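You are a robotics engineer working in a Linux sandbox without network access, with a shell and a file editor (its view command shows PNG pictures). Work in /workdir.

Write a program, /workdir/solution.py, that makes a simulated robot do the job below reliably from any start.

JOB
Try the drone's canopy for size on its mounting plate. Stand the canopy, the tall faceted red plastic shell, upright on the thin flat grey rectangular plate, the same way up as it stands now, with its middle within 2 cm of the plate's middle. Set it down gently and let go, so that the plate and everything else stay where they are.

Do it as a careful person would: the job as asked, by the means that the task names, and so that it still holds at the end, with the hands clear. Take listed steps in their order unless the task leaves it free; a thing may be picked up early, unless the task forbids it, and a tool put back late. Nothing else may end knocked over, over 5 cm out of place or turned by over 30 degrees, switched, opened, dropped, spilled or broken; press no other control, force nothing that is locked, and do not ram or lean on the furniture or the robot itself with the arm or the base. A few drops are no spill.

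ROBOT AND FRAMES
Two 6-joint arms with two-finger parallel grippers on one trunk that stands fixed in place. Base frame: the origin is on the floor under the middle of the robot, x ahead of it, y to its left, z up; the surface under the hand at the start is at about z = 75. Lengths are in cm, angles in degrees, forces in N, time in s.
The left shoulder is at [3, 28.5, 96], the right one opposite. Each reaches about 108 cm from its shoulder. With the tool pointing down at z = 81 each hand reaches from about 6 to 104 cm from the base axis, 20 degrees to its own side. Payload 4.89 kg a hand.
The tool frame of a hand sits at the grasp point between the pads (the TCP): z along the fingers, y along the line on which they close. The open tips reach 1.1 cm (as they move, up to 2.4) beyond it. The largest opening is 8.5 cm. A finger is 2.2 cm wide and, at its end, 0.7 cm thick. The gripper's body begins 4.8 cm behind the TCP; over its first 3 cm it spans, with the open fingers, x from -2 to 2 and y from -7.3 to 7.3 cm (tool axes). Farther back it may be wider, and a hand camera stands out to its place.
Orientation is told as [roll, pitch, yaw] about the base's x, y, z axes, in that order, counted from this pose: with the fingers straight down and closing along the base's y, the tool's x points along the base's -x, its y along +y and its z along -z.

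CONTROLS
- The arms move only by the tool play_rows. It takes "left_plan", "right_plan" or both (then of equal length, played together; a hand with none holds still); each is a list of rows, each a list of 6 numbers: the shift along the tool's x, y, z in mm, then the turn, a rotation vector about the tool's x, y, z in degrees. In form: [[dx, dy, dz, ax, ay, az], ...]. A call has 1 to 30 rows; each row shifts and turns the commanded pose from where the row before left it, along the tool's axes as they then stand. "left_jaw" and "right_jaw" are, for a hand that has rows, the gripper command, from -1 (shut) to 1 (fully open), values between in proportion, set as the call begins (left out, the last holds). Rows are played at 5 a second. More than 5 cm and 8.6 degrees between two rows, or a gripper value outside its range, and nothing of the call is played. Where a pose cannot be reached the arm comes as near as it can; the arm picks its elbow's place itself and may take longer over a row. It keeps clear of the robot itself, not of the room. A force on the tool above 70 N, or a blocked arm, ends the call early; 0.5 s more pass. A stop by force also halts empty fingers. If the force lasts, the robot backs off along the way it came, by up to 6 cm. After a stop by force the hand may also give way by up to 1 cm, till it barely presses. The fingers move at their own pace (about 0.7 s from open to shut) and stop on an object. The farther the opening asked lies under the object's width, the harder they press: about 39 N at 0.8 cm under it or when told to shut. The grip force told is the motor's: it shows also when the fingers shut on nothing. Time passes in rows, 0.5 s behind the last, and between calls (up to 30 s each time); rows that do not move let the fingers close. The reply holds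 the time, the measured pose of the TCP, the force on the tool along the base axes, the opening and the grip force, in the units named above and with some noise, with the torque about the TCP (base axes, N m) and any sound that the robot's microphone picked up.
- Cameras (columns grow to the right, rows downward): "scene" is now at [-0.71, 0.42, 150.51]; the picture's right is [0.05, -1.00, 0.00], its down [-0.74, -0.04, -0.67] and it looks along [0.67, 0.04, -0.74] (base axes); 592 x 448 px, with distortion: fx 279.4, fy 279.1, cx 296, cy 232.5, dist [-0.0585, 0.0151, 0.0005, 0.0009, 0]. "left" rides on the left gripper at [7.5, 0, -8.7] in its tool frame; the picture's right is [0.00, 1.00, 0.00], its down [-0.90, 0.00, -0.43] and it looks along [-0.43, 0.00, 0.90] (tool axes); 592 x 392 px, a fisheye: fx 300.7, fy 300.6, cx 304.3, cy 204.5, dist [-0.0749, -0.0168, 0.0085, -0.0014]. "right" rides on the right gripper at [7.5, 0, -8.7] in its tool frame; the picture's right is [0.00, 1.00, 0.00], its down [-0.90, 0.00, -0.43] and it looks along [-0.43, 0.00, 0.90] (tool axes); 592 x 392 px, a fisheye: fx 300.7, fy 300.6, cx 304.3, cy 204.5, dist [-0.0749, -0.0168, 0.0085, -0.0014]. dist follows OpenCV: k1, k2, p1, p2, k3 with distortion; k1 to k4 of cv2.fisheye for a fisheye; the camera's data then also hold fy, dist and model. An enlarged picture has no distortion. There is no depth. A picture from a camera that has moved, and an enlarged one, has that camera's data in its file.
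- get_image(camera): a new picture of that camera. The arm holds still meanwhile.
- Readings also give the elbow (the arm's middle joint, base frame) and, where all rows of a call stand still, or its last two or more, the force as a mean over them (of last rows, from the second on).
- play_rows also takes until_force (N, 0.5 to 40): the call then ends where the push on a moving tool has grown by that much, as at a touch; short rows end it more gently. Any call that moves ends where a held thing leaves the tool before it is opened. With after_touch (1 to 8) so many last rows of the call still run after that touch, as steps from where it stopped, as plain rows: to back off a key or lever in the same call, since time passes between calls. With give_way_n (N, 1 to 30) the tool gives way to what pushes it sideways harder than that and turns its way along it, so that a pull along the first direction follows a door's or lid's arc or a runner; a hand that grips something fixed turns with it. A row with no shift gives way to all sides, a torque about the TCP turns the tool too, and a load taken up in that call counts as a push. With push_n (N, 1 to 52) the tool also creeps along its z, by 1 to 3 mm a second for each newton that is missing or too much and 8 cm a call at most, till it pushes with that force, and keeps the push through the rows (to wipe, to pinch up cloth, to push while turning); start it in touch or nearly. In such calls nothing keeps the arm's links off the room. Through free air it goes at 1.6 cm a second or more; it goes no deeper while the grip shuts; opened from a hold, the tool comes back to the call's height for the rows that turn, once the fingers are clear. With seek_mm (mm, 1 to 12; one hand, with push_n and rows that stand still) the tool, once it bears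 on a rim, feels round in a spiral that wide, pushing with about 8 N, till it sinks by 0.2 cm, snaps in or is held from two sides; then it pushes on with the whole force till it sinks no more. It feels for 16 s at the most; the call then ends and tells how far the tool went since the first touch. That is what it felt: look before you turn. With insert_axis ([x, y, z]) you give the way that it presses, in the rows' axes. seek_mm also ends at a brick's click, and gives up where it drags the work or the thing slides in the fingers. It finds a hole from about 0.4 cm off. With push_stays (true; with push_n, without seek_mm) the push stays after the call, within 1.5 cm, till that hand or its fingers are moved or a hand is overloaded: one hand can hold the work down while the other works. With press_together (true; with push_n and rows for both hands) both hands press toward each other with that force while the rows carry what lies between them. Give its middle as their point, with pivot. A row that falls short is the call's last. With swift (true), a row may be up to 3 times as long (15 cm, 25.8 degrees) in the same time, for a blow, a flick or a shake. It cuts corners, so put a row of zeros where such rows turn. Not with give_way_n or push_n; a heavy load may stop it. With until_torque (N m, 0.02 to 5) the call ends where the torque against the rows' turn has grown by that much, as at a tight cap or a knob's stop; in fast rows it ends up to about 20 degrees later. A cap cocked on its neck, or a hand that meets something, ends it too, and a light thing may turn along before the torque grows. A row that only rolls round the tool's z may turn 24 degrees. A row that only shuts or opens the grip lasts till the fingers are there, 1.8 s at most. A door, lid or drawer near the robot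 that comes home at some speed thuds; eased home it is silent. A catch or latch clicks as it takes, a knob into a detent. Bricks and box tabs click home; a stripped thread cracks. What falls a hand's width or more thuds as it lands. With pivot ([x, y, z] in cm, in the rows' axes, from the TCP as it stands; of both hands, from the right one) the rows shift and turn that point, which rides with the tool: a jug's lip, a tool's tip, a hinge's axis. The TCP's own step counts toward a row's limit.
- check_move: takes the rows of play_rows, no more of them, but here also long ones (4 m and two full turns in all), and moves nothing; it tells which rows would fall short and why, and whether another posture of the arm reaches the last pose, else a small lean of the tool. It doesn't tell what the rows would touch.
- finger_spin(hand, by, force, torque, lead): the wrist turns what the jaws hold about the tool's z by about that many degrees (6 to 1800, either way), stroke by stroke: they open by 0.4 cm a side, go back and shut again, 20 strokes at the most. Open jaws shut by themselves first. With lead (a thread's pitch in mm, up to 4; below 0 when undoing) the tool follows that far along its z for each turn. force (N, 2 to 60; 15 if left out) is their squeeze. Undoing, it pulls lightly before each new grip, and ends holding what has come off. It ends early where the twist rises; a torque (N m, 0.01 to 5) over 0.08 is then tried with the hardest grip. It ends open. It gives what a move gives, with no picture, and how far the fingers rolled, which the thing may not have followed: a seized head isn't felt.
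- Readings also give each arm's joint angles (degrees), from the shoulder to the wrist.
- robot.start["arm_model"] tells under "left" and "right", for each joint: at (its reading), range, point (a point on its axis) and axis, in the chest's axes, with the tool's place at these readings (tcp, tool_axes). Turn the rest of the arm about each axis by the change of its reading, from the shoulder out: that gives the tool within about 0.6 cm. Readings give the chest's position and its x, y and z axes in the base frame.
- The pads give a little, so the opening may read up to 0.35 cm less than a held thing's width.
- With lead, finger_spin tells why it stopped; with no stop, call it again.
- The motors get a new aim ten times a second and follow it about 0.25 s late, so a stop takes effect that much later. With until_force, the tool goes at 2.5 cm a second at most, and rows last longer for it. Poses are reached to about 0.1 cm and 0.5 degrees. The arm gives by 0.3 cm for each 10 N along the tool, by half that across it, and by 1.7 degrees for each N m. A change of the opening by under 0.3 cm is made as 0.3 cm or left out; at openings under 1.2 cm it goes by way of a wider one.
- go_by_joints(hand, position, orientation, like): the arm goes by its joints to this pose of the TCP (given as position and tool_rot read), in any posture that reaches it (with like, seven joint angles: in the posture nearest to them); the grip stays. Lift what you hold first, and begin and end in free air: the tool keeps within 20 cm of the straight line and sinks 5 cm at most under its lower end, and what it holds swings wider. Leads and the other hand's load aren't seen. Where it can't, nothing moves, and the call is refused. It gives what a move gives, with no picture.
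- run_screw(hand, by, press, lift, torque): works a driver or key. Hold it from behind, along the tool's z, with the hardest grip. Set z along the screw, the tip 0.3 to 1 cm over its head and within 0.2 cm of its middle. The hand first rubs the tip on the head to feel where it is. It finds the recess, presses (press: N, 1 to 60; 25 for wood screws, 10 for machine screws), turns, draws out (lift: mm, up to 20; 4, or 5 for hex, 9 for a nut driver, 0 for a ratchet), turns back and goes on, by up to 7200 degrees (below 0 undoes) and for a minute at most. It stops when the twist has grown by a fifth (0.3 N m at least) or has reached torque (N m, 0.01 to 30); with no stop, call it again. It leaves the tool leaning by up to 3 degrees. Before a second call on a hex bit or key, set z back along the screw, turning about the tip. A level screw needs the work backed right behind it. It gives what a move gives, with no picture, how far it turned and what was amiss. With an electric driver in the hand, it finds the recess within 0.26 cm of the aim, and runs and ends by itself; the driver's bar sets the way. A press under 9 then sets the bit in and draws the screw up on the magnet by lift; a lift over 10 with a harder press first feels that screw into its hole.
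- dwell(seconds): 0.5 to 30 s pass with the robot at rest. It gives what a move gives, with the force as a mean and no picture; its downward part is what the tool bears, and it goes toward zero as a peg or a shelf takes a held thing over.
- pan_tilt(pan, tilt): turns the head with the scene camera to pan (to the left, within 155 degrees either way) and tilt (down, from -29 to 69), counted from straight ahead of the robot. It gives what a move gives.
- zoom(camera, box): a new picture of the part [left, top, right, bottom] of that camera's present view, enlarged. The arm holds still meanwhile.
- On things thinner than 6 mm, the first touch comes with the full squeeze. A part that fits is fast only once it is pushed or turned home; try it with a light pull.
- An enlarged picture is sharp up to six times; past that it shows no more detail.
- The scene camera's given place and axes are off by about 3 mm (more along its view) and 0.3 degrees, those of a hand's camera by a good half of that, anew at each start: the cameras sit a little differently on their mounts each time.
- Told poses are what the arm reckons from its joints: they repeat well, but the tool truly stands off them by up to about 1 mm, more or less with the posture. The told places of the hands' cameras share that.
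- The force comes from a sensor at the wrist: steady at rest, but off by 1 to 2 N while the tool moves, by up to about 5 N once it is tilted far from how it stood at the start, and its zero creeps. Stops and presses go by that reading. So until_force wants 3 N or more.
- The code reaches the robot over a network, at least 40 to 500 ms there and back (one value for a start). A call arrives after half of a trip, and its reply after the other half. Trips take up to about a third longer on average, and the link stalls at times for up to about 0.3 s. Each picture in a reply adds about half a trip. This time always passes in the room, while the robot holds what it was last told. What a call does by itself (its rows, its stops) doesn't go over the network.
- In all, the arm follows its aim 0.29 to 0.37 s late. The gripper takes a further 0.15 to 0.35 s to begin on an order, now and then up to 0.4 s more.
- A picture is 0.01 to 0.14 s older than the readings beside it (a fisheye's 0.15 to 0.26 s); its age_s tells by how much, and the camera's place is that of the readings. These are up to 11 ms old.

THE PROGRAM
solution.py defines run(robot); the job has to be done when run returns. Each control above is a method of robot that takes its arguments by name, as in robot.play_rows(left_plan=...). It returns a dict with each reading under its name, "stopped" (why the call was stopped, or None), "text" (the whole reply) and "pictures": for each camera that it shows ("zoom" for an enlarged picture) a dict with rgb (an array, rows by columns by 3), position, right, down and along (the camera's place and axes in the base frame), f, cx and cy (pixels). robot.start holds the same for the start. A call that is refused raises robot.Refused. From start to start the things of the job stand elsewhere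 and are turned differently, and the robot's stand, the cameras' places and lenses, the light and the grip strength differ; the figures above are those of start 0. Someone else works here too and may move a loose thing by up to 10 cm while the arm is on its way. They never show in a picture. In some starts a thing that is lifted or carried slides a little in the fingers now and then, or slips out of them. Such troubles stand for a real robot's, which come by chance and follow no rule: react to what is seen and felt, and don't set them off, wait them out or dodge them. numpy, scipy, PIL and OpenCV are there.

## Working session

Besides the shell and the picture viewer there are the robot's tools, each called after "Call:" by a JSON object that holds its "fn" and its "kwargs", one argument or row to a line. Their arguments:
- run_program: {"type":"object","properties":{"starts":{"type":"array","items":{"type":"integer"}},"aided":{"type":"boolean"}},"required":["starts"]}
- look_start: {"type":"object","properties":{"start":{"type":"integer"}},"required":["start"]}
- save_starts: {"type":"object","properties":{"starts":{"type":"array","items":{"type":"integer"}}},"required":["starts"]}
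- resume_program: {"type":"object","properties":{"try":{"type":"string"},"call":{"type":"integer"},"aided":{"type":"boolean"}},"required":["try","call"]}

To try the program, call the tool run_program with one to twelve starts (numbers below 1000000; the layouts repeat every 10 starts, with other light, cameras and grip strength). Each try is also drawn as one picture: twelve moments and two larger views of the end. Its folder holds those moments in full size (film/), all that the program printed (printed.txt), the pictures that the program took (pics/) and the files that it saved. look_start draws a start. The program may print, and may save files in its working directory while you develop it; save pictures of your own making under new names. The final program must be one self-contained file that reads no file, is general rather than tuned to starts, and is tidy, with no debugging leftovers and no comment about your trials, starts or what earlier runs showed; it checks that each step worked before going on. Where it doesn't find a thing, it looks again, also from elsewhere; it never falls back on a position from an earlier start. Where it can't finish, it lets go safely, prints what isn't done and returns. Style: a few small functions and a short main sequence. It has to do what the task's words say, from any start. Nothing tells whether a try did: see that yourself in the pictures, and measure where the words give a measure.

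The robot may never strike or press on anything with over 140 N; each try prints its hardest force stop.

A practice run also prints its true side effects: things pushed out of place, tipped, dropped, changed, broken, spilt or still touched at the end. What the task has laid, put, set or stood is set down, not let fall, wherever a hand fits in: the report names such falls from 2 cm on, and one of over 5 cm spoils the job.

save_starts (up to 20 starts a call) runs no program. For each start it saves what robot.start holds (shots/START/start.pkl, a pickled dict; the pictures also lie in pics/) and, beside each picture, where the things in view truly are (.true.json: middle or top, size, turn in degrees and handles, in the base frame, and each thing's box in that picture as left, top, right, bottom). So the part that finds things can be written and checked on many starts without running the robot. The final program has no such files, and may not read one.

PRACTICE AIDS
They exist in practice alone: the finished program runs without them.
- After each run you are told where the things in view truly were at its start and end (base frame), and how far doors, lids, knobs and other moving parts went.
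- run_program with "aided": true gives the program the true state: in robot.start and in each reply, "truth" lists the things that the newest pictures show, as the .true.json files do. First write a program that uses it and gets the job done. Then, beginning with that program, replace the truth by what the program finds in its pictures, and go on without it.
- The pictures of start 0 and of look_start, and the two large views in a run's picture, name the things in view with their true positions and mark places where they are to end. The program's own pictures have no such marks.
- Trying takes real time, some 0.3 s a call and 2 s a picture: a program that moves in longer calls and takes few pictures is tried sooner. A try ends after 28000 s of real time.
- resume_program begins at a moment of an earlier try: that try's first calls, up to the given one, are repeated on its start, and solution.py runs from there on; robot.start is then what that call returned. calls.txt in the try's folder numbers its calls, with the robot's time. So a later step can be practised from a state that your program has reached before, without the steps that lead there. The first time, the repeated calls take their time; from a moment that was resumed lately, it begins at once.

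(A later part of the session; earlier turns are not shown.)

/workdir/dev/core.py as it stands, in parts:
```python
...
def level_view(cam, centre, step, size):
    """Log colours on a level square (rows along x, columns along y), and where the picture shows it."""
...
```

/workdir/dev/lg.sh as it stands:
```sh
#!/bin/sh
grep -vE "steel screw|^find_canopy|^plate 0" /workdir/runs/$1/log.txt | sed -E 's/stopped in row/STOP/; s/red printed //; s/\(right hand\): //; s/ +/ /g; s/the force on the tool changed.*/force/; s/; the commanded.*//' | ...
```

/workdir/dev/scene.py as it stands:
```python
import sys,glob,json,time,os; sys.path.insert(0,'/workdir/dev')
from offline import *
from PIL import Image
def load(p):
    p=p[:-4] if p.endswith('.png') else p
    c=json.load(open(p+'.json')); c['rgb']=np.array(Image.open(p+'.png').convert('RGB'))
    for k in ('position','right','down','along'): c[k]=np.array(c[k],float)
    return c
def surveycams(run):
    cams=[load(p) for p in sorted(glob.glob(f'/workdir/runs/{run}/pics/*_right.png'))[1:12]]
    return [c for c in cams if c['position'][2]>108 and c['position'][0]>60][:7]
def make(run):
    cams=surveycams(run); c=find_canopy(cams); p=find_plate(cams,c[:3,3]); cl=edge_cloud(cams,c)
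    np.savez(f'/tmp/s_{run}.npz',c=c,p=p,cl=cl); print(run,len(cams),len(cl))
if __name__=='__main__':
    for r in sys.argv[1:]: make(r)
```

Call:
{"fn": "run_program", "kwargs": {
  "starts": [116,118,119,120,121,122,123,124],
  "aided": true
}}

```text
start 116: the program ran to its end; ended at 163 s after 75 calls; force stops 0; side effects: none; picture: runs/018_start116/film.png
truly, at the start (base frame, cm): red printed canopy middle [96.2, -8.4, 79.7], turned -90.0 degrees; grey mounting plate middle [87.9, -10.2, 75.6], turned -142.0 degrees; red propeller nut middle [63.6, 32.0, 94.7], turned -90.0 degrees; motor bell middle [63.6, 32.0, 92.5], turned to 0.0 degrees (shut 0.0, open 360.0); red propeller nut middle [63.6, -2.0, 94.7], turned -90.0 degrees; motor bell middle [63.6, -2.0, 92.5], turned to 0.0 degrees (shut 0.0, open 360.0); soldering station power button middle [75.7, -51.2, 81.4], slid to -0.0 (shut 0.0, open 0.2); iron cord middle [60.0, -36.3, 75.4]; soldering station middle [81.6, -48.0, 79.4], turned -90.0 degrees; temperature dial middle [74.8, -50.4, 77.6], turned to -60.0 degrees (shut -60.0, open 60.0); spare radio receiver middle [62.0, 0.6, 76.3], turned -63.0 degrees; quadcopter middle [80.0, 16.4, 83.9], turned -90.0 degrees; red battery lead middle [71.7, 16.3, 78.5]; tied jumper wire bundle middle [69.7, -15.6, 75.8], turned -90.0 degrees; black battery lead middle [71.5, 16.7, 78.3]; soldering iron middle [77.0, -13.8, 76.3], turned -136.0 degrees
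truly, at the end (base frame, cm): red printed canopy middle [86.6, -10.6, 80.4], turned -80.0 degrees; grey mounting plate middle [87.9, -10.2, 75.6], turned -142.0 degrees; red propeller nut middle [96.4, -2.0, 94.7], turned -90.0 degrees; motor bell middle [96.4, -2.0, 92.5], turned to 0.0 degrees (shut 0.0, open 360.0); tail light button middle [92.5, -18.4, 78.7], slid to -0.0 (shut 0.0, open 0.2); blue painter's tape middle [94.6, -21.0, 80.0], turned -98.0 degrees; red propeller nut middle [63.6, 32.0, 94.7], turned -90.0 degrees; red tail light middle [91.5, -15.2, 77.4], turned -100.0 degrees; motor bell middle [63.6, 32.0, 92.5], turned to 0.0 degrees (shut 0.0, open 360.0); red propeller nut middle [63.6, -2.0, 94.7], turned -90.0 degrees; soldering iron middle [77.0, -13.8, 76.3], turned -136.0 degrees; motor bell middle [63.6, -2.0, 92.5], turned to 0.0 degrees (shut 0.0, open 360.0); long steel screw middle [84.6, -7.0, 75.7], turned -50.0 degrees; long steel screw middle [85.1, -6.1, 75.7], turned -47.0 degrees; long steel screw middle [85.1, -5.4, 75.7], turned -44.0 degrees; long steel screw middle [85.3, -4.7, 75.7], turned -45.0 degrees
truly, parts that move: motor bell turns from 0 (shut) to 360 (open) degrees: 0 at the start, 0 to 0 on the way, 0 at the end; motor bell turns from 0 (shut) to 360 (open) degrees: 0 at the start, 0 to 0 on the way, 0 at the end; soldering station power button slides from 0 (shut) to 2 (open) mm: -0 at the start, -0 to -0 on the way, -0 at the end; temperature dial turns from -60 (shut) to 60 (open) degrees: -60 at the start, -60 to -60 on the way, -60 at the end; motor bell turns from 0 (shut) to 360 (open) degrees: 0 at the start, 0 to 0 on the way, 0 at the end; tail light button slides from 0 (shut) to 2 (open) mm: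 -0 at the start, -0 to -0 on the way, -0 at the end; 9 mm box's right catch turns from 0 (shut) to 80 (open) degrees: -0 at the start, -0 to -0 on the way, -0 at the end; motor bell turns from 0 (shut) to 360 (open) degrees: 0 at the start, 0 to 0 on the way, 0 at the end
Done: the canopy stands on the plate.

start 118: the program ran to its end; ended at 159 s after 76 calls; force stops 0; side effects: none; picture: runs/018_start118/film.png
truly, at the start (base frame, cm): red printed canopy middle [96.2, -3.4, 79.7], turned -90.0 degrees; grey mounting plate middle [87.9, -5.2, 75.6], turned -142.0 degrees; red propeller nut middle [63.6, 37.0, 94.7], turned -90.0 degrees; motor bell middle [63.6, 37.0, 92.5], turned to 0.0 degrees (shut 0.0, open 360.0); red propeller nut middle [63.6, 3.0, 94.7], turned -90.0 degrees; motor bell middle [63.6, 3.0, 92.5], turned to 0.0 degrees (shut 0.0, open 360.0); quadcopter middle [80.0, 21.4, 83.9], turned -90.0 degrees; red battery lead middle [71.7, 21.3, 78.5]; black battery lead middle [71.5, 21.7, 78.3]; flight battery's amber socket middle [71.2, 26.0, 76.6], turned -28.0 degrees; flight battery middle [77.4, 19.2, 81.4], turned -90.0 degrees; spare radio receiver middle [62.0, 5.6, 76.3], turned -63.0 degrees; black power lead middle [72.7, 29.8, 78.1]; red power lead middle [73.2, 29.4, 78.1]; quadcopter's amber plug middle [71.8, 27.2, 76.7], turned -28.0 degrees; long-nose pliers middle [64.5, 34.4, 75.9], turned -85.0 degrees
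truly, at the end (base frame, cm): red printed canopy middle [86.9, -5.3, 80.4], turned -81.0 degrees; grey mounting plate middle [87.9, -5.2, 75.6], turned -142.0 degrees; red propeller nut middle [63.6, 37.0, 94.7], turned -90.0 degrees; motor bell middle [63.6, 37.0, 92.5], turned to 0.0 degrees (shut 0.0, open 360.0); red propeller nut middle [96.4, 3.0, 94.7], turned -90.0 degrees; motor bell middle [96.4, 3.0, 92.5], turned to 0.0 degrees (shut 0.0, open 360.0); red propeller nut middle [63.6, 3.0, 94.7], turned -90.0 degrees; motor bell middle [63.6, 3.0, 92.5], turned to 0.0 degrees (shut 0.0, open 360.0); tail light button middle [92.5, -13.4, 78.7], slid to -0.0 (shut 0.0, open 0.2); blue painter's tape middle [94.6, -16.0, 80.0], turned -98.0 degrees; quadcopter middle [80.0, 21.4, 83.9], turned -90.0 degrees; red tail light middle [91.5, -10.2, 77.4], turned -100.0 degrees; red battery lead middle [71.7, 21.3, 78.5]; black battery lead middle [71.5, 21.7, 78.3]; soldering iron middle [77.0, -8.8, 76.3], turned -136.0 degrees; long steel screw middle [84.6, -2.0, 75.7], turned -50.0 degrees
truly, parts that move: motor bell turns from 0 (shut) to 360 (open) degrees: 0 at the start, 0 to 0 on the way, 0 at the end; motor bell turns from 0 (shut) to 360 (open) degrees: 0 at the start, 0 to 0 on the way, 0 at the end; motor bell turns from 0 (shut) to 360 (open) degrees: 0 at the start, 0 to 0 on the way, 0 at the end; tail light button slides from 0 (shut) to 2 (open) mm: -0 at the start, -0 to -0 on the way, -0 at the end; motor bell turns from 0 (shut) to 360 (open) degrees: 0 at the start, 0 to 0 on the way, 0 at the end; soldering station power button slides from 0 (shut) to 2 (open) mm: -0 at the start, -0 to -0 on the way, -0 at the end
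Done: the canopy stands on the plate.

start 119: the program ran to its end; ended at 146 s after 70 calls; force stops 0; side effects: none; picture: runs/018_start119/film.png
truly, at the start (base frame, cm): red printed canopy middle [96.2, -8.4, 79.7], turned -90.0 degrees; grey mounting plate middle [87.9, -10.2, 75.6], turned -142.0 degrees; red propeller nut middle [63.6, 32.1, 94.7], turned -90.0 degrees; motor bell middle [63.6, 32.1, 92.5], turned to 0.0 degrees (shut 0.0, open 360.0); red propeller nut middle [63.6, -2.0, 94.7], turned -90.0 degrees; motor bell middle [63.6, -2.0, 92.5], turned to 0.0 degrees (shut 0.0, open 360.0); quadcopter middle [80.0, 16.4, 83.9], turned -90.0 degrees; red battery lead middle [71.7, 16.4, 78.5]; black battery lead middle [71.5, 16.7, 78.3]; flight battery's amber socket middle [71.2, 21.0, 76.6], turned -28.0 degrees; black power lead middle [72.7, 24.8, 78.1]; red power lead middle [73.2, 24.5, 78.1]; quadcopter's amber plug middle [71.8, 22.2, 76.7], turned -28.0 degrees; flight battery middle [77.4, 14.2, 81.4], turned -90.0 degrees; spare radio receiver middle [62.0, 0.6, 76.3], turned -63.0 degrees; long-nose pliers middle [64.5, 29.4, 75.9], turned -85.0 degrees
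truly, at the end (base frame, cm): red printed canopy middle [86.8, -10.7, 80.4], turned -62.0 degrees; grey mounting plate middle [87.9, -10.2, 75.6], turned -142.0 degrees; red propeller nut middle [63.6, 32.1, 94.7], turned -90.0 degrees; motor bell middle [63.6, 32.1, 92.5], turned to 0.0 degrees (shut 0.0, open 360.0); red propeller nut middle [96.4, -2.0, 94.7], turned -90.0 degrees; motor bell middle [96.4, -2.0, 92.5], turned to 0.0 degrees (shut 0.0, open 360.0); red propeller nut middle [63.6, -2.0, 94.7], turned -90.0 degrees; motor bell middle [63.6, -2.0, 92.5], turned to 0.0 degrees (shut 0.0, open 360.0); quadcopter middle [80.0, 16.4, 83.9], turned -90.0 degrees; red battery lead middle [71.7, 16.4, 78.5]; black battery lead middle [71.5, 16.7, 78.3]; blue painter's tape middle [94.6, -21.0, 80.0], turned -98.0 degrees; flight battery's amber socket middle [71.2, 21.0, 76.6], turned -28.0 degrees; red tail light middle [91.5, -15.1, 77.4], turned -100.0 degrees; black power lead middle [72.7, 24.8, 78.1]; red power lead middle [73.2, 24.5, 78.1]
truly, parts that move: motor bell turns from 0 (shut) to 360 (open) degrees: 0 at the start, 0 to 0 on the way, 0 at the end; motor bell turns from 0 (shut) to 360 (open) degrees: 0 at the start, 0 to 0 on the way, 0 at the end; motor bell turns from 0 (shut) to 360 (open) degrees: 0 at the start, 0 to 0 on the way, 0 at the end; tail light button slides from 0 (shut) to 2 (open) mm: -0 at the start, -0 to -0 on the way, -0 at the end; motor bell turns from 0 (shut) to 360 (open) degrees: 0 at the start, 0 to 0 on the way, 0 at the end
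Done: the canopy stands on the plate.

start 120: the program ran to its end; ended at 183 s after 77 calls; force stops 0; side effects: none; picture: runs/018_start120/film.png
truly, at the start (base frame, cm): red printed canopy middle [96.2, -8.4, 79.7], turned -90.0 degrees; grey mounting plate middle [87.9, -10.2, 75.6], turned -142.0 degrees; red propeller nut middle [63.6, 32.1, 94.7], turned -90.0 degrees; motor bell middle [63.6, 32.1, 92.5], turned to 0.0 degrees (shut 0.0, open 360.0); black power lead middle [72.7, 24.8, 78.1]; red power lead middle [73.2, 24.5, 78.1]; long-nose pliers middle [64.5, 29.4, 75.9], turned -85.0 degrees; pliers handle middle [66.2, 31.0, 75.9], turned to -0.0 degrees (shut 0.0, open 35.0); quadcopter's amber plug middle [71.8, 22.2, 76.7], turned -28.0 degrees; iron cord middle [60.0, -36.3, 75.4]; flight battery's amber socket middle [71.2, 21.0, 76.6], turned -28.0 degrees; quadcopter middle [80.0, 16.4, 83.9], turned -90.0 degrees; black battery lead middle [71.5, 16.7, 78.3]; red battery lead middle [71.7, 16.4, 78.5]; blue spudger middle [70.2, 35.7, 75.7], turned -106.0 degrees; flight battery middle [77.4, 14.2, 81.4], turned -90.0 degrees
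truly, at the end (base frame, cm): red printed canopy middle [86.9, -10.6, 80.4], turned -82.0 degrees; grey mounting plate middle [87.9, -10.3, 75.6], turned -141.0 degrees; red propeller nut middle [63.6, 32.1, 94.7], turned -90.0 degrees; motor bell middle [63.6, 32.1, 92.5], turned to 0.0 degrees (shut 0.0, open 360.0); red propeller nut middle [96.4, -2.0, 94.7], turned -90.0 degrees; motor bell middle [96.4, -2.0, 92.5], turned to 0.0 degrees (shut 0.0, open 360.0); black power lead middle [72.7, 24.8, 78.1]; red power lead middle [73.2, 24.5, 78.1]; long-nose pliers middle [64.5, 29.4, 75.9], turned -85.0 degrees; tail light button middle [92.5, -18.5, 78.7], slid to -0.0 (shut 0.0, open 0.2); blue painter's tape middle [94.6, -21.0, 80.0], turned -98.0 degrees; pliers handle middle [66.2, 31.0, 75.9], turned to -0.0 degrees (shut 0.0, open 35.0); quadcopter's amber plug middle [71.8, 22.2, 76.7], turned -28.0 degrees; red tail light middle [91.6, -15.2, 77.4], turned -102.0 degrees; flight battery's amber socket middle [71.2, 21.0, 76.6], turned -28.0 degrees; quadcopter middle [80.0, 16.4, 83.9], turned -90.0 degrees
truly, parts that move: motor bell turns from 0 (shut) to 360 (open) degrees: 0 at the start, 0 to 0 on the way, 0 at the end; pliers handle turns from 0 (shut) to 35 (open) degrees: -0 at the start, -0 to -0 on the way, -0 at the end; motor bell turns from 0 (shut) to 360 (open) degrees: 0 at the start, 0 to 0 on the way, 0 at the end; motor bell turns from 0 (shut) to 360 (open) degrees: 0 at the start, 0 to 0 on the way, 0 at the end; tail light button slides from 0 (shut) to 2 (open) mm: -0 at the start, -0 to -0 on the way, -0 at the end; motor bell turns from 0 (shut) to 360 (open) degrees: 0 at the start, 0 to 0 on the way, 0 at the end
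Done: the canopy stands on the plate.

start 121: the program ran to its end; ended at 145 s after 70 calls; force stops 0; side effects: none; picture: runs/018_start121/film.png
truly, at the start (base frame, cm): red printed canopy middle [101.2, -3.4, 79.7], turned -90.0 degrees; grey mounting plate middle [92.9, -5.2, 75.6], turned -142.0 degrees; motor bell middle [68.6, 37.0, 92.5], turned to 0.0 degrees (shut 0.0, open 360.0); long-nose pliers middle [69.5, 34.4, 75.9], turned -85.0 degrees; red propeller nut middle [68.6, 3.0, 94.7], turned -90.0 degrees; motor bell middle [68.6, 3.0, 92.5], turned to 0.0 degrees (shut 0.0, open 360.0); red battery lead middle [76.7, 21.3, 78.5]; black battery lead middle [76.5, 21.7, 78.3]; pliers handle middle [71.2, 36.0, 75.9], turned to -0.0 degrees (shut 0.0, open 35.0); black power lead middle [77.7, 29.8, 78.1]; flight battery's amber socket middle [76.2, 26.0, 76.6], turned -28.0 degrees; red power lead middle [78.2, 29.4, 78.1]; quadcopter's amber plug middle [76.8, 27.2, 76.7], turned -28.0 degrees; quadcopter middle [85.0, 21.4, 83.9], turned -90.0 degrees; spare radio receiver middle [67.0, 5.6, 76.3], turned -63.0 degrees; iron cord middle [65.0, -31.3, 75.4]
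truly, at the end (base frame, cm): red printed canopy middle [91.7, -5.2, 80.4], turned -82.0 degrees; grey mounting plate middle [92.9, -5.2, 75.6], turned -142.0 degrees; motor bell middle [68.6, 37.0, 92.5], turned to 0.0 degrees (shut 0.0, open 360.0); red propeller nut middle [101.4, 3.0, 94.7], turned -90.0 degrees; motor bell middle [101.4, 3.0, 92.5], turned to 0.0 degrees (shut 0.0, open 360.0); tail light button middle [97.5, -13.4, 78.7], slid to -0.0 (shut 0.0, open 0.2); blue painter's tape middle [99.6, -16.0, 80.0], turned -98.0 degrees; red tail light middle [96.5, -10.2, 77.4], turned -100.0 degrees; soldering iron middle [82.0, -8.8, 76.3], turned -136.0 degrees; long steel screw middle [89.6, -2.0, 75.7], turned -50.0 degrees; long steel screw middle [90.1, -1.1, 75.7], turned -47.0 degrees; long steel screw middle [90.1, -0.4, 75.7], turned -44.0 degrees; long-nose pliers middle [69.5, 34.4, 75.9], turned -85.0 degrees; red propeller nut middle [68.6, 3.0, 94.7], turned -90.0 degrees; long steel screw middle [90.3, 0.3, 75.7], turned -45.0 degrees; motor bell middle [68.6, 3.0, 92.5], turned to 0.0 degrees (shut 0.0, open 360.0)
truly, parts that move: motor bell turns from 0 (shut) to 360 (open) degrees: 0 at the start, 0 to 0 on the way, 0 at the end; motor bell turns from 0 (shut) to 360 (open) degrees: 0 at the start, 0 to 0 on the way, 0 at the end; pliers handle turns from 0 (shut) to 35 (open) degrees: -0 at the start, -0 to -0 on the way, -0 at the end; motor bell turns from 0 (shut) to 360 (open) degrees: 0 at the start, 0 to 0 on the way, 0 at the end; tail light button slides from 0 (shut) to 2 (open) mm: -0 at the start, -0 to -0 on the way, -0 at the end; motor bell turns from 0 (shut) to 360 (open) degrees: 0 at the start, 0 to 0 on the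 way, 0 at the end; soldering station power button slides from 0 (shut) to 2 (open) mm: -0 at the start, -0 to -0 on the way, -0 at the end
Done: the canopy stands on the plate.

start 122: the program ran to its end; ended at 148 s after 70 calls; force stops 0; side effects: none; picture: runs/018_start122/film.png
truly, at the start (base frame, cm): red printed canopy middle [96.2, -3.4, 79.7], turned -90.0 degrees; grey mounting plate middle [87.9, -5.2, 75.6], turned -142.0 degrees; red propeller nut middle [63.6, 37.0, 94.7], turned -90.0 degrees; motor bell middle [63.6, 37.0, 92.5], turned to 0.0 degrees (shut 0.0, open 360.0); quadcopter middle [80.0, 21.4, 83.9], turned -90.0 degrees; red battery lead middle [71.7, 21.3, 78.5]; black battery lead middle [71.5, 21.7, 78.3]; black power lead middle [72.7, 29.8, 78.1]; red power lead middle [73.2, 29.4, 78.1]; flight battery middle [77.4, 19.2, 81.4], turned -90.0 degrees; flight battery's amber socket middle [71.2, 26.0, 76.6], turned -28.0 degrees; quadcopter's amber plug middle [71.8, 27.2, 76.7], turned -28.0 degrees; pliers handle middle [66.2, 36.0, 75.9], turned to -0.0 degrees (shut 0.0, open 35.0); long-nose pliers middle [64.5, 34.4, 75.9], turned -85.0 degrees; white towel middle [77.2, 19.5, 75.4], its own corners [[69.0, 65.0, 75.3], [47.4, -16.0, 75.3], [85.2, -26.1, 75.3], [107.1, 54.9, 75.3]], 98% lying open; red propeller nut middle [63.6, 3.0, 94.7], turned -90.0 degrees
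truly, at the end (base frame, cm): red printed canopy middle [86.7, -5.3, 80.4], turned -80.0 degrees; grey mounting plate middle [87.9, -5.2, 75.6], turned -142.0 degrees; red propeller nut middle [63.6, 37.0, 94.7], turned -90.0 degrees; motor bell middle [63.6, 37.0, 92.5], turned to 0.0 degrees (shut 0.0, open 360.0); quadcopter middle [80.0, 21.4, 83.9], turned -90.0 degrees; red propeller nut middle [96.4, 3.0, 94.7], turned -90.0 degrees; red battery lead middle [71.7, 21.3, 78.5]; black battery lead middle [71.5, 21.7, 78.3]; black power lead middle [72.7, 29.8, 78.1]; red power lead middle [73.2, 29.4, 78.1]; motor bell middle [96.4, 3.0, 92.5], turned to 0.0 degrees (shut 0.0, open 360.0); flight battery middle [77.4, 19.2, 81.4], turned -90.0 degrees; flight battery's amber socket middle [71.2, 26.0, 76.6], turned -28.0 degrees; quadcopter's amber plug middle [71.8, 27.2, 76.7], turned -28.0 degrees; tail light button middle [92.5, -13.4, 78.7], slid to -0.0 (shut 0.0, open 0.2); blue painter's tape middle [94.6, -16.0, 80.0], turned -98.0 degrees
truly, parts that move: motor bell turns from 0 (shut) to 360 (open) degrees: 0 at the start, 0 to 0 on the way, 0 at the end; pliers handle turns from 0 (shut) to 35 (open) degrees: -0 at the start, -0 to -0 on the way, -0 at the end; motor bell turns from 0 (shut) to 360 (open) degrees: 0 at the start, 0 to 0 on the way, 0 at the end; motor bell turns from 0 (shut) to 360 (open) degrees: 0 at the start, 0 to 0 on the way, 0 at the end; tail light button slides from 0 (shut) to 2 (open) mm: -0 at the start, -0 to -0 on the way, -0 at the end; motor bell turns from 0 (shut) to 360 (open) degrees: 0 at the start, 0 to 0 on the way, 0 at the end
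Done: the canopy stands on the plate.

start 123: the program ran to its end; ended at 162 s after 78 calls; force stops 0; side effects: none; picture: runs/018_start123/film.png
truly, at the start (base frame, cm): red printed canopy middle [96.2, -8.4, 79.7], turned -90.0 degrees; grey mounting plate middle [87.9, -10.2, 75.6], turned -142.0 degrees; red propeller nut middle [63.6, -2.0, 94.7], turned -90.0 degrees; motor bell middle [63.6, -2.0, 92.5], turned to 0.0 degrees (shut 0.0, open 360.0); red propeller nut middle [63.6, 32.0, 94.7], turned -90.0 degrees; iron cord middle [60.0, -36.3, 75.4]; motor bell middle [63.6, 32.0, 92.5], turned to 0.0 degrees (shut 0.0, open 360.0); spare radio receiver middle [62.0, 0.6, 76.3], turned -63.0 degrees; soldering station power button middle [75.7, -51.2, 81.4], slid to -0.0 (shut 0.0, open 0.2); red battery lead middle [71.7, 16.3, 78.5]; quadcopter middle [80.0, 16.4, 83.9], turned -90.0 degrees; black battery lead middle [71.5, 16.7, 78.3]; temperature dial middle [74.8, -50.4, 77.6], turned to -60.0 degrees (shut -60.0, open 60.0); tied jumper wire bundle middle [69.7, -15.6, 75.8], turned -90.0 degrees; soldering station middle [81.6, -48.0, 79.4], turned -90.0 degrees; flight battery's amber socket middle [71.2, 21.0, 76.6], turned -28.0 degrees
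truly, at the end (base frame, cm): red printed canopy middle [86.8, -10.3, 80.4], turned -81.0 degrees; grey mounting plate middle [87.9, -10.2, 75.6], turned -142.0 degrees; red propeller nut middle [63.6, -2.0, 94.7], turned -90.0 degrees; red propeller nut middle [96.4, -2.0, 94.7], turned -90.0 degrees; motor bell middle [96.4, -2.0, 92.5], turned to 0.0 degrees (shut 0.0, open 360.0); motor bell middle [63.6, -2.0, 92.5], turned to 0.0 degrees (shut 0.0, open 360.0); tail light button middle [92.5, -18.4, 78.7], slid to -0.0 (shut 0.0, open 0.2); blue painter's tape middle [94.6, -21.0, 80.0], turned -98.0 degrees; red tail light middle [91.5, -15.2, 77.4], turned -100.0 degrees; red propeller nut middle [63.6, 32.0, 94.7], turned -90.0 degrees; soldering iron middle [77.0, -13.8, 76.3], turned -136.0 degrees; long steel screw middle [84.6, -7.0, 75.7], turned -50.0 degrees; long steel screw middle [85.1, -6.1, 75.7], turned -47.0 degrees; motor bell middle [63.6, 32.0, 92.5], turned to 0.0 degrees (shut 0.0, open 360.0); long steel screw middle [85.1, -5.4, 75.7], turned -44.0 degrees; long steel screw middle [85.3, -4.7, 75.7], turned -45.0 degrees
truly, parts that move: motor bell turns from 0 (shut) to 360 (open) degrees: 0 at the start, 0 to 0 on the way, 0 at the end; motor bell turns from 0 (shut) to 360 (open) degrees: 0 at the start, 0 to 0 on the way, 0 at the end; soldering station power button slides from 0 (shut) to 2 (open) mm: -0 at the start, -0 to -0 on the way, -0 at the end; temperature dial turns from -60 (shut) to 60 (open) degrees: -60 at the start, -60 to -60 on the way, -60 at the end; motor bell turns from 0 (shut) to 360 (open) degrees: 0 at the start, 0 to 0 on the way, 0 at the end; tail light button slides from 0 (shut) to 2 (open) mm: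 -0 at the start, -0 to -0 on the way, -0 at the end; 9 mm box's right catch turns from 0 (shut) to 80 (open) degrees: -0 at the start, -0 to -0 on the way, -0 at the end; motor bell turns from 0 (shut) to 360 (open) degrees: 0 at the start, 0 to 0 on the way, 0 at the end
Done: the canopy stands on the plate.

start 124: the program ran to its end; ended at 154 s after 70 calls; force stops 0; side effects: none; picture: runs/018_start124/film.png
truly, at the start (base frame, cm): red printed canopy middle [101.2, -3.4, 79.7], turned -90.0 degrees; grey mounting plate middle [92.9, -5.2, 75.6], turned -142.0 degrees; motor bell middle [68.6, 37.1, 92.5], turned to 0.0 degrees (shut 0.0, open 360.0); iron cord middle [65.0, -31.3, 75.4]; soldering station power button middle [80.7, -46.2, 81.4], slid to -0.0 (shut 0.0, open 0.2); iron stand middle [68.0, -52.0, 77.3], turned 0.0 degrees; temperature dial middle [79.9, -45.4, 77.6], turned to -60.0 degrees (shut -60.0, open 60.0); long-nose pliers middle [69.5, 34.4, 75.9], turned -85.0 degrees; black power lead middle [77.7, 29.8, 78.1]; pliers handle middle [71.2, 36.0, 75.9], turned to -0.0 degrees (shut 0.0, open 35.0); red power lead middle [78.2, 29.5, 78.1]; red battery lead middle [76.7, 21.4, 78.5]; black battery lead middle [76.5, 21.7, 78.3]; red propeller nut middle [68.6, 3.0, 94.7], turned -90.0 degrees; quadcopter middle [85.0, 21.4, 83.9], turned -90.0 degrees; flight battery's amber socket middle [76.2, 26.0, 76.6], turned -28.0 degrees
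truly, at the end (base frame, cm): red printed canopy middle [91.5, -5.4, 80.4], turned -81.0 degrees; grey mounting plate middle [92.9, -5.2, 75.6], turned -142.0 degrees; red propeller nut middle [68.6, 37.1, 94.7], turned -90.0 degrees; motor bell middle [68.6, 37.1, 92.5], turned to 0.0 degrees (shut 0.0, open 360.0); red propeller nut middle [101.4, 3.0, 94.7], turned -90.0 degrees; motor bell middle [101.4, 3.0, 92.5], turned to 0.0 degrees (shut 0.0, open 360.0); tail light button middle [97.5, -13.4, 78.7], slid to -0.0 (shut 0.0, open 0.2); blue painter's tape middle [99.6, -16.0, 80.0], turned -98.0 degrees; red tail light middle [96.5, -10.1, 77.4], turned -100.0 degrees; soldering iron middle [82.0, -8.8, 76.3], turned -136.0 degrees; long steel screw middle [89.6, -2.0, 75.7], turned -50.0 degrees; long steel screw middle [90.1, -1.1, 75.7], turned -47.0 degrees; long steel screw middle [90.1, -0.3, 75.7], turned -44.0 degrees; long steel screw middle [90.3, 0.3, 75.7], turned -45.0 degrees; red propeller nut middle [68.6, 3.0, 94.7], turned -90.0 degrees; long steel screw middle [90.4, 1.0, 75.7], turned -44.0 degrees
truly, parts that move: motor bell turns from 0 (shut) to 360 (open) degrees: 0 at the start, 0 to 0 on the way, 0 at the end; soldering station power button slides from 0 (shut) to 2 (open) mm: -0 at the start, -0 to -0 on the way, -0 at the end; temperature dial turns from -60 (shut) to 60 (open) degrees: -60 at the start, -60 to -60 on the way, -60 at the end; pliers handle turns from 0 (shut) to 35 (open) degrees: -0 at the start, -0 to -0 on the way, -0 at the end; motor bell turns from 0 (shut) to 360 (open) degrees: 0 at the start, 0 to 0 on the way, 0 at the end; motor bell turns from 0 (shut) to 360 (open) degrees: 0 at the start, 0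 to 0 on the way, 0 at the end; tail light button slides from 0 (shut) to 2 (open) mm: -0 at the start, -0 to -0 on the way, -0 at the end; motor bell turns from 0 (shut) to 360 (open) degrees: 0 at the start, 0 to 0 on the way, 0 at the end
Done: the canopy stands on the plate.
```

```bash
cd /workdir; cp dev/core.py dev/core_v6.py; cat > dev/sm.sh <<'E'
#!/bin/sh
# one line per try: gaps while holding, slides, routes, prints
for r in /workdir/runs/$1_start*; do
g=$(grep -E "^ +[0-9]+ t " $r/log.txt | awk '{for(i=1;i<=NF;i++) if($i=="gap") {g=$(i+1); f=$(i+2); if (g<5.5) printf "%.1f%s\n", g, (f<5?"!":"")}}' | uniq | tr '\n' ' ')
s=$(grep "^track" $r/log.txt | awk '$NF>0.35{printf "%s ",$NF}')
m=$(grep "^track" $r/log.txt | awk 'BEGIN{m=1} $2<m{m=$2} END{print m}')
gl=$(grep "^glimpse" $r/log.txt | awk '{printf "%s ",$2}')
echo "${r##*/}: gap $g| slides $s| minshare $m| glimpse $gl| $(grep ^route $r/log.txt | tail -1 | sed -E 's/^route //; s/ +/ /g') | $(grep -c 'Looking' $r/log.txt)"
done
E
chmod +x dev/sm.sh; dev/sm.sh 018; dev/lg.sh 018_start120 9,70 | grep -vE "^glimpse" | sed -E 's/F \[[^]]*\] //' | grep -E "truth|STOP|route|track" | head -50
```

```text
018_start116: gap 4.7 4.1 | slides 2.33 | minshare 0.66| glimpse 0.98 0.94 0.80 | 42.54 (1, 4.0, 0, 4, 12) [(0.45, 0.91)] off [-1.13 -0.3 ] 54.72 | 0
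018_start118: gap 4.7 | slides 0.74 0.76 | minshare 0.80| glimpse 0.98 0.91 0.97 | 43.59 (1, 3.5, 10, 4, 0) [(0.55, 1.04)] off [-1.02 -0.12] 54.75 | 0
018_start119: gap 4.7 4.6 | slides | minshare 0.91| glimpse 0.97 0.93 0.93 | 47.43 (1, 4.0, 10, 0, 0) [(0.53, 1.14)] off [-0.94 -0.58] 74.71 | 0
018_start120: gap 4.7 4.5 3.9 | slides 0.61 2.28 | minshare 0.68| glimpse 0.97 0.93 0.97 | 37.86 (1, 3.5, 0, 4, 12) [(0.47, 0.93)] off [-0.99 -0.33] 54.65 | 0
018_start121: gap 4.7 4.6 | slides | minshare 0.81| glimpse 0.98 0.96 0.92 | 46.64 (1, 3.5, 10, 4, 0) [(0.22, 1.0)] off [-1.16 -0.1 ] 54.42 | 0
018_start122: gap 4.7 | slides | minshare 0.83| glimpse 0.98 0.94 0.97 | 43.53 (1, 3.5, 10, 4, 0) [(0.51, 0.87)] off [-1.1 -0.18] 55.13 | 0
018_start123: gap 4.7 4.6 4.5 | slides 0.54 0.51 | minshare 0.83| glimpse 0.98 0.93 0.96 | 41.97 (1, 3.5, 10, 4, 12) [(0.54, 1.19)] off [-1.08 -0.06] 54.69 | 0
018_start124: gap 4.7 | slides | minshare 0.79| glimpse 0.98 0.92 0.83 | 70.63 (1, 3.0, 10, 0, 0) [(0.2, 1.76)] off [-1.13 -0.32] 54.92 | 0
track 0.93 [96.54 -8.38 75.15] [ 0.3 0.3 44.4] 0.27
route 42.79 (1, 3.0, 6, 4, 0) [(0.4, 1.03)] off [-0.99 -0.33] 54.65
 truth 32 canopy [96.2, -8.5, 81.1] -90.00 2
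track 0.94 [96.46 -8.54 76.63] [-1.2 1.5 44.4] 0.61
route 43.52 (1, 3.0, 6, 4, 0) [(0.4, 0.95)] off [-0.99 -0.33] 54.65
 truth 34 canopy [96.5, -8.2, 81.5] -90.00 2
track 0.88 [96.71 -8.2 77.02] [-1.2 1.4 44.4] 0.07
 truth 36 canopy [94.1, -5.6, 81.9] -89.00 9
track 0.91 [93.7 -5.54 77.39] [ 5.4 6.5 45.9] 0.05
 truth 38 canopy [92.5, -6.2, 82.0] -87.00 9
track 0.87 [92.01 -6.05 77.37] [ 5.4 6.6 48.6] 0.15
 truth 40 canopy [91.1, -5.7, 80.3] -83.00 9
track 0.94 [90.79 -5.87 75.62] [ 2.6 7.9 52.7] 2.28
route 37.86 (1, 3.5, 0, 4, 12) [(0.47, 0.93)] off [-0.99 -0.33] 54.65
 truth 43 canopy [92.4, -5.6, 82.0] -72.00 10
track 0.68 [92.54 -6.15 77.44] [-3.6 8.9 62.9] 0.14
 truth 45 canopy [90.7, -6.0, 82.0] -70.00 10
track 0.72 [90.95 -6.56 77.4 ] [-4.8 9.3 63.5] 0.14
 truth 47 canopy [89.1, -6.5, 81.9] -68.00 9
track 0.86 [89.26 -6.87 77.28] [-3.1 8.3 66.4] 0.12
track 0.83 [89.38 -6.7 77.35] [-4. 7.5 66.6] 0.14
 truth 53 canopy [87.4, -6.9, 82.1] -66.00 10
track 0.91 [87.63 -7.37 77.42] [-3.6 8.9 68.2] 0.12
 truth 55 canopy [86.2, -10.3, 81.9] -77.00 6
track 0.91 [ 86.39 -10.66 77.3 ] [-3.3 6. 57.3] 0.20
 truth 57 canopy [87.1, -10.6, 81.1] -80.00 1
 truth 57 red tail light [91.6, -15.2, 77.4] -102.00 45
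 58 t 136.70 [88.21, -9.89, 82.74] gap 3.91 25.80 STOP 8 force
 truth 58 canopy [87.1, -10.5, 80.3] -80.00 1
track 0.80 [ 87.36 -10.27 75.67] [-0. -0.7 54.6] 0.13
 truth 60 canopy [86.9, -10.6, 80.4] -82.00 1
```

```bash
cd /workdir; awk 'length>116 && !/NOTE\(/{print FNR": "length": "$0}' dev/core.py; cd dev; cat > t54.py <<'E'
from scene import *
import offline as O
O.NOTE=lambda *a,**k:None
for run in sorted(glob.glob('/workdir/runs/01[578]_start*')):
    cams=surveycams(run.split('/')[-1]); n=[]
    for cam in cams[::3]:
        colours, shown = level_view(cam, cam['position'] - [0, 0, 1], 1 / 280, 560)
        n.append(int(((cv2.Canny(np.uint8((colours - 3.2) * 100), 20, 40, L2gradient=True)>0) * shown[..., 0]).sum())//2)
    print(max(n),end=' ')
E
python t54.py
```

```text
203: 120:     return np.mean([area(points) / area(unproject(cam, project(cam, apply(canopy, CORNERS)))) for cam, points in edges])
261: 119:             turned = cv2.warpAffine(field, cv2.getRotationMatrix2D((size / 2, size / 2), -yaw, 1), (size, size)) @ axes
265: 124:             score = rate([np.roll(ends, s, 0) for s in (long, -long)], [np.roll(flanks, s, 1) for s in (wide, -wide)], face)
369: 127:     return np.vstack([glide(start, goal, 1 + int(norm((goal - start)[:3, 3]) / 0.9)) for start, goal in zip(stops, stops[1:])])
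397: 120:     standing, flat = (apply(inv(plate), points[norm(points - plate[:3, 3], axis=1) < 8]) for points in (standing, flat))
427: 120:     """The canopy's stops: up, across in a bow with the hand leaning away from it, and over the landing's roomy side."""
9746 9770 9233 9655 9753 8767 9636 8980 9749 10097 12668 10148 10584 11480 8742 7815 9803 7722 9910 9560 9751 11485 9603 9098 11552 10513 
```

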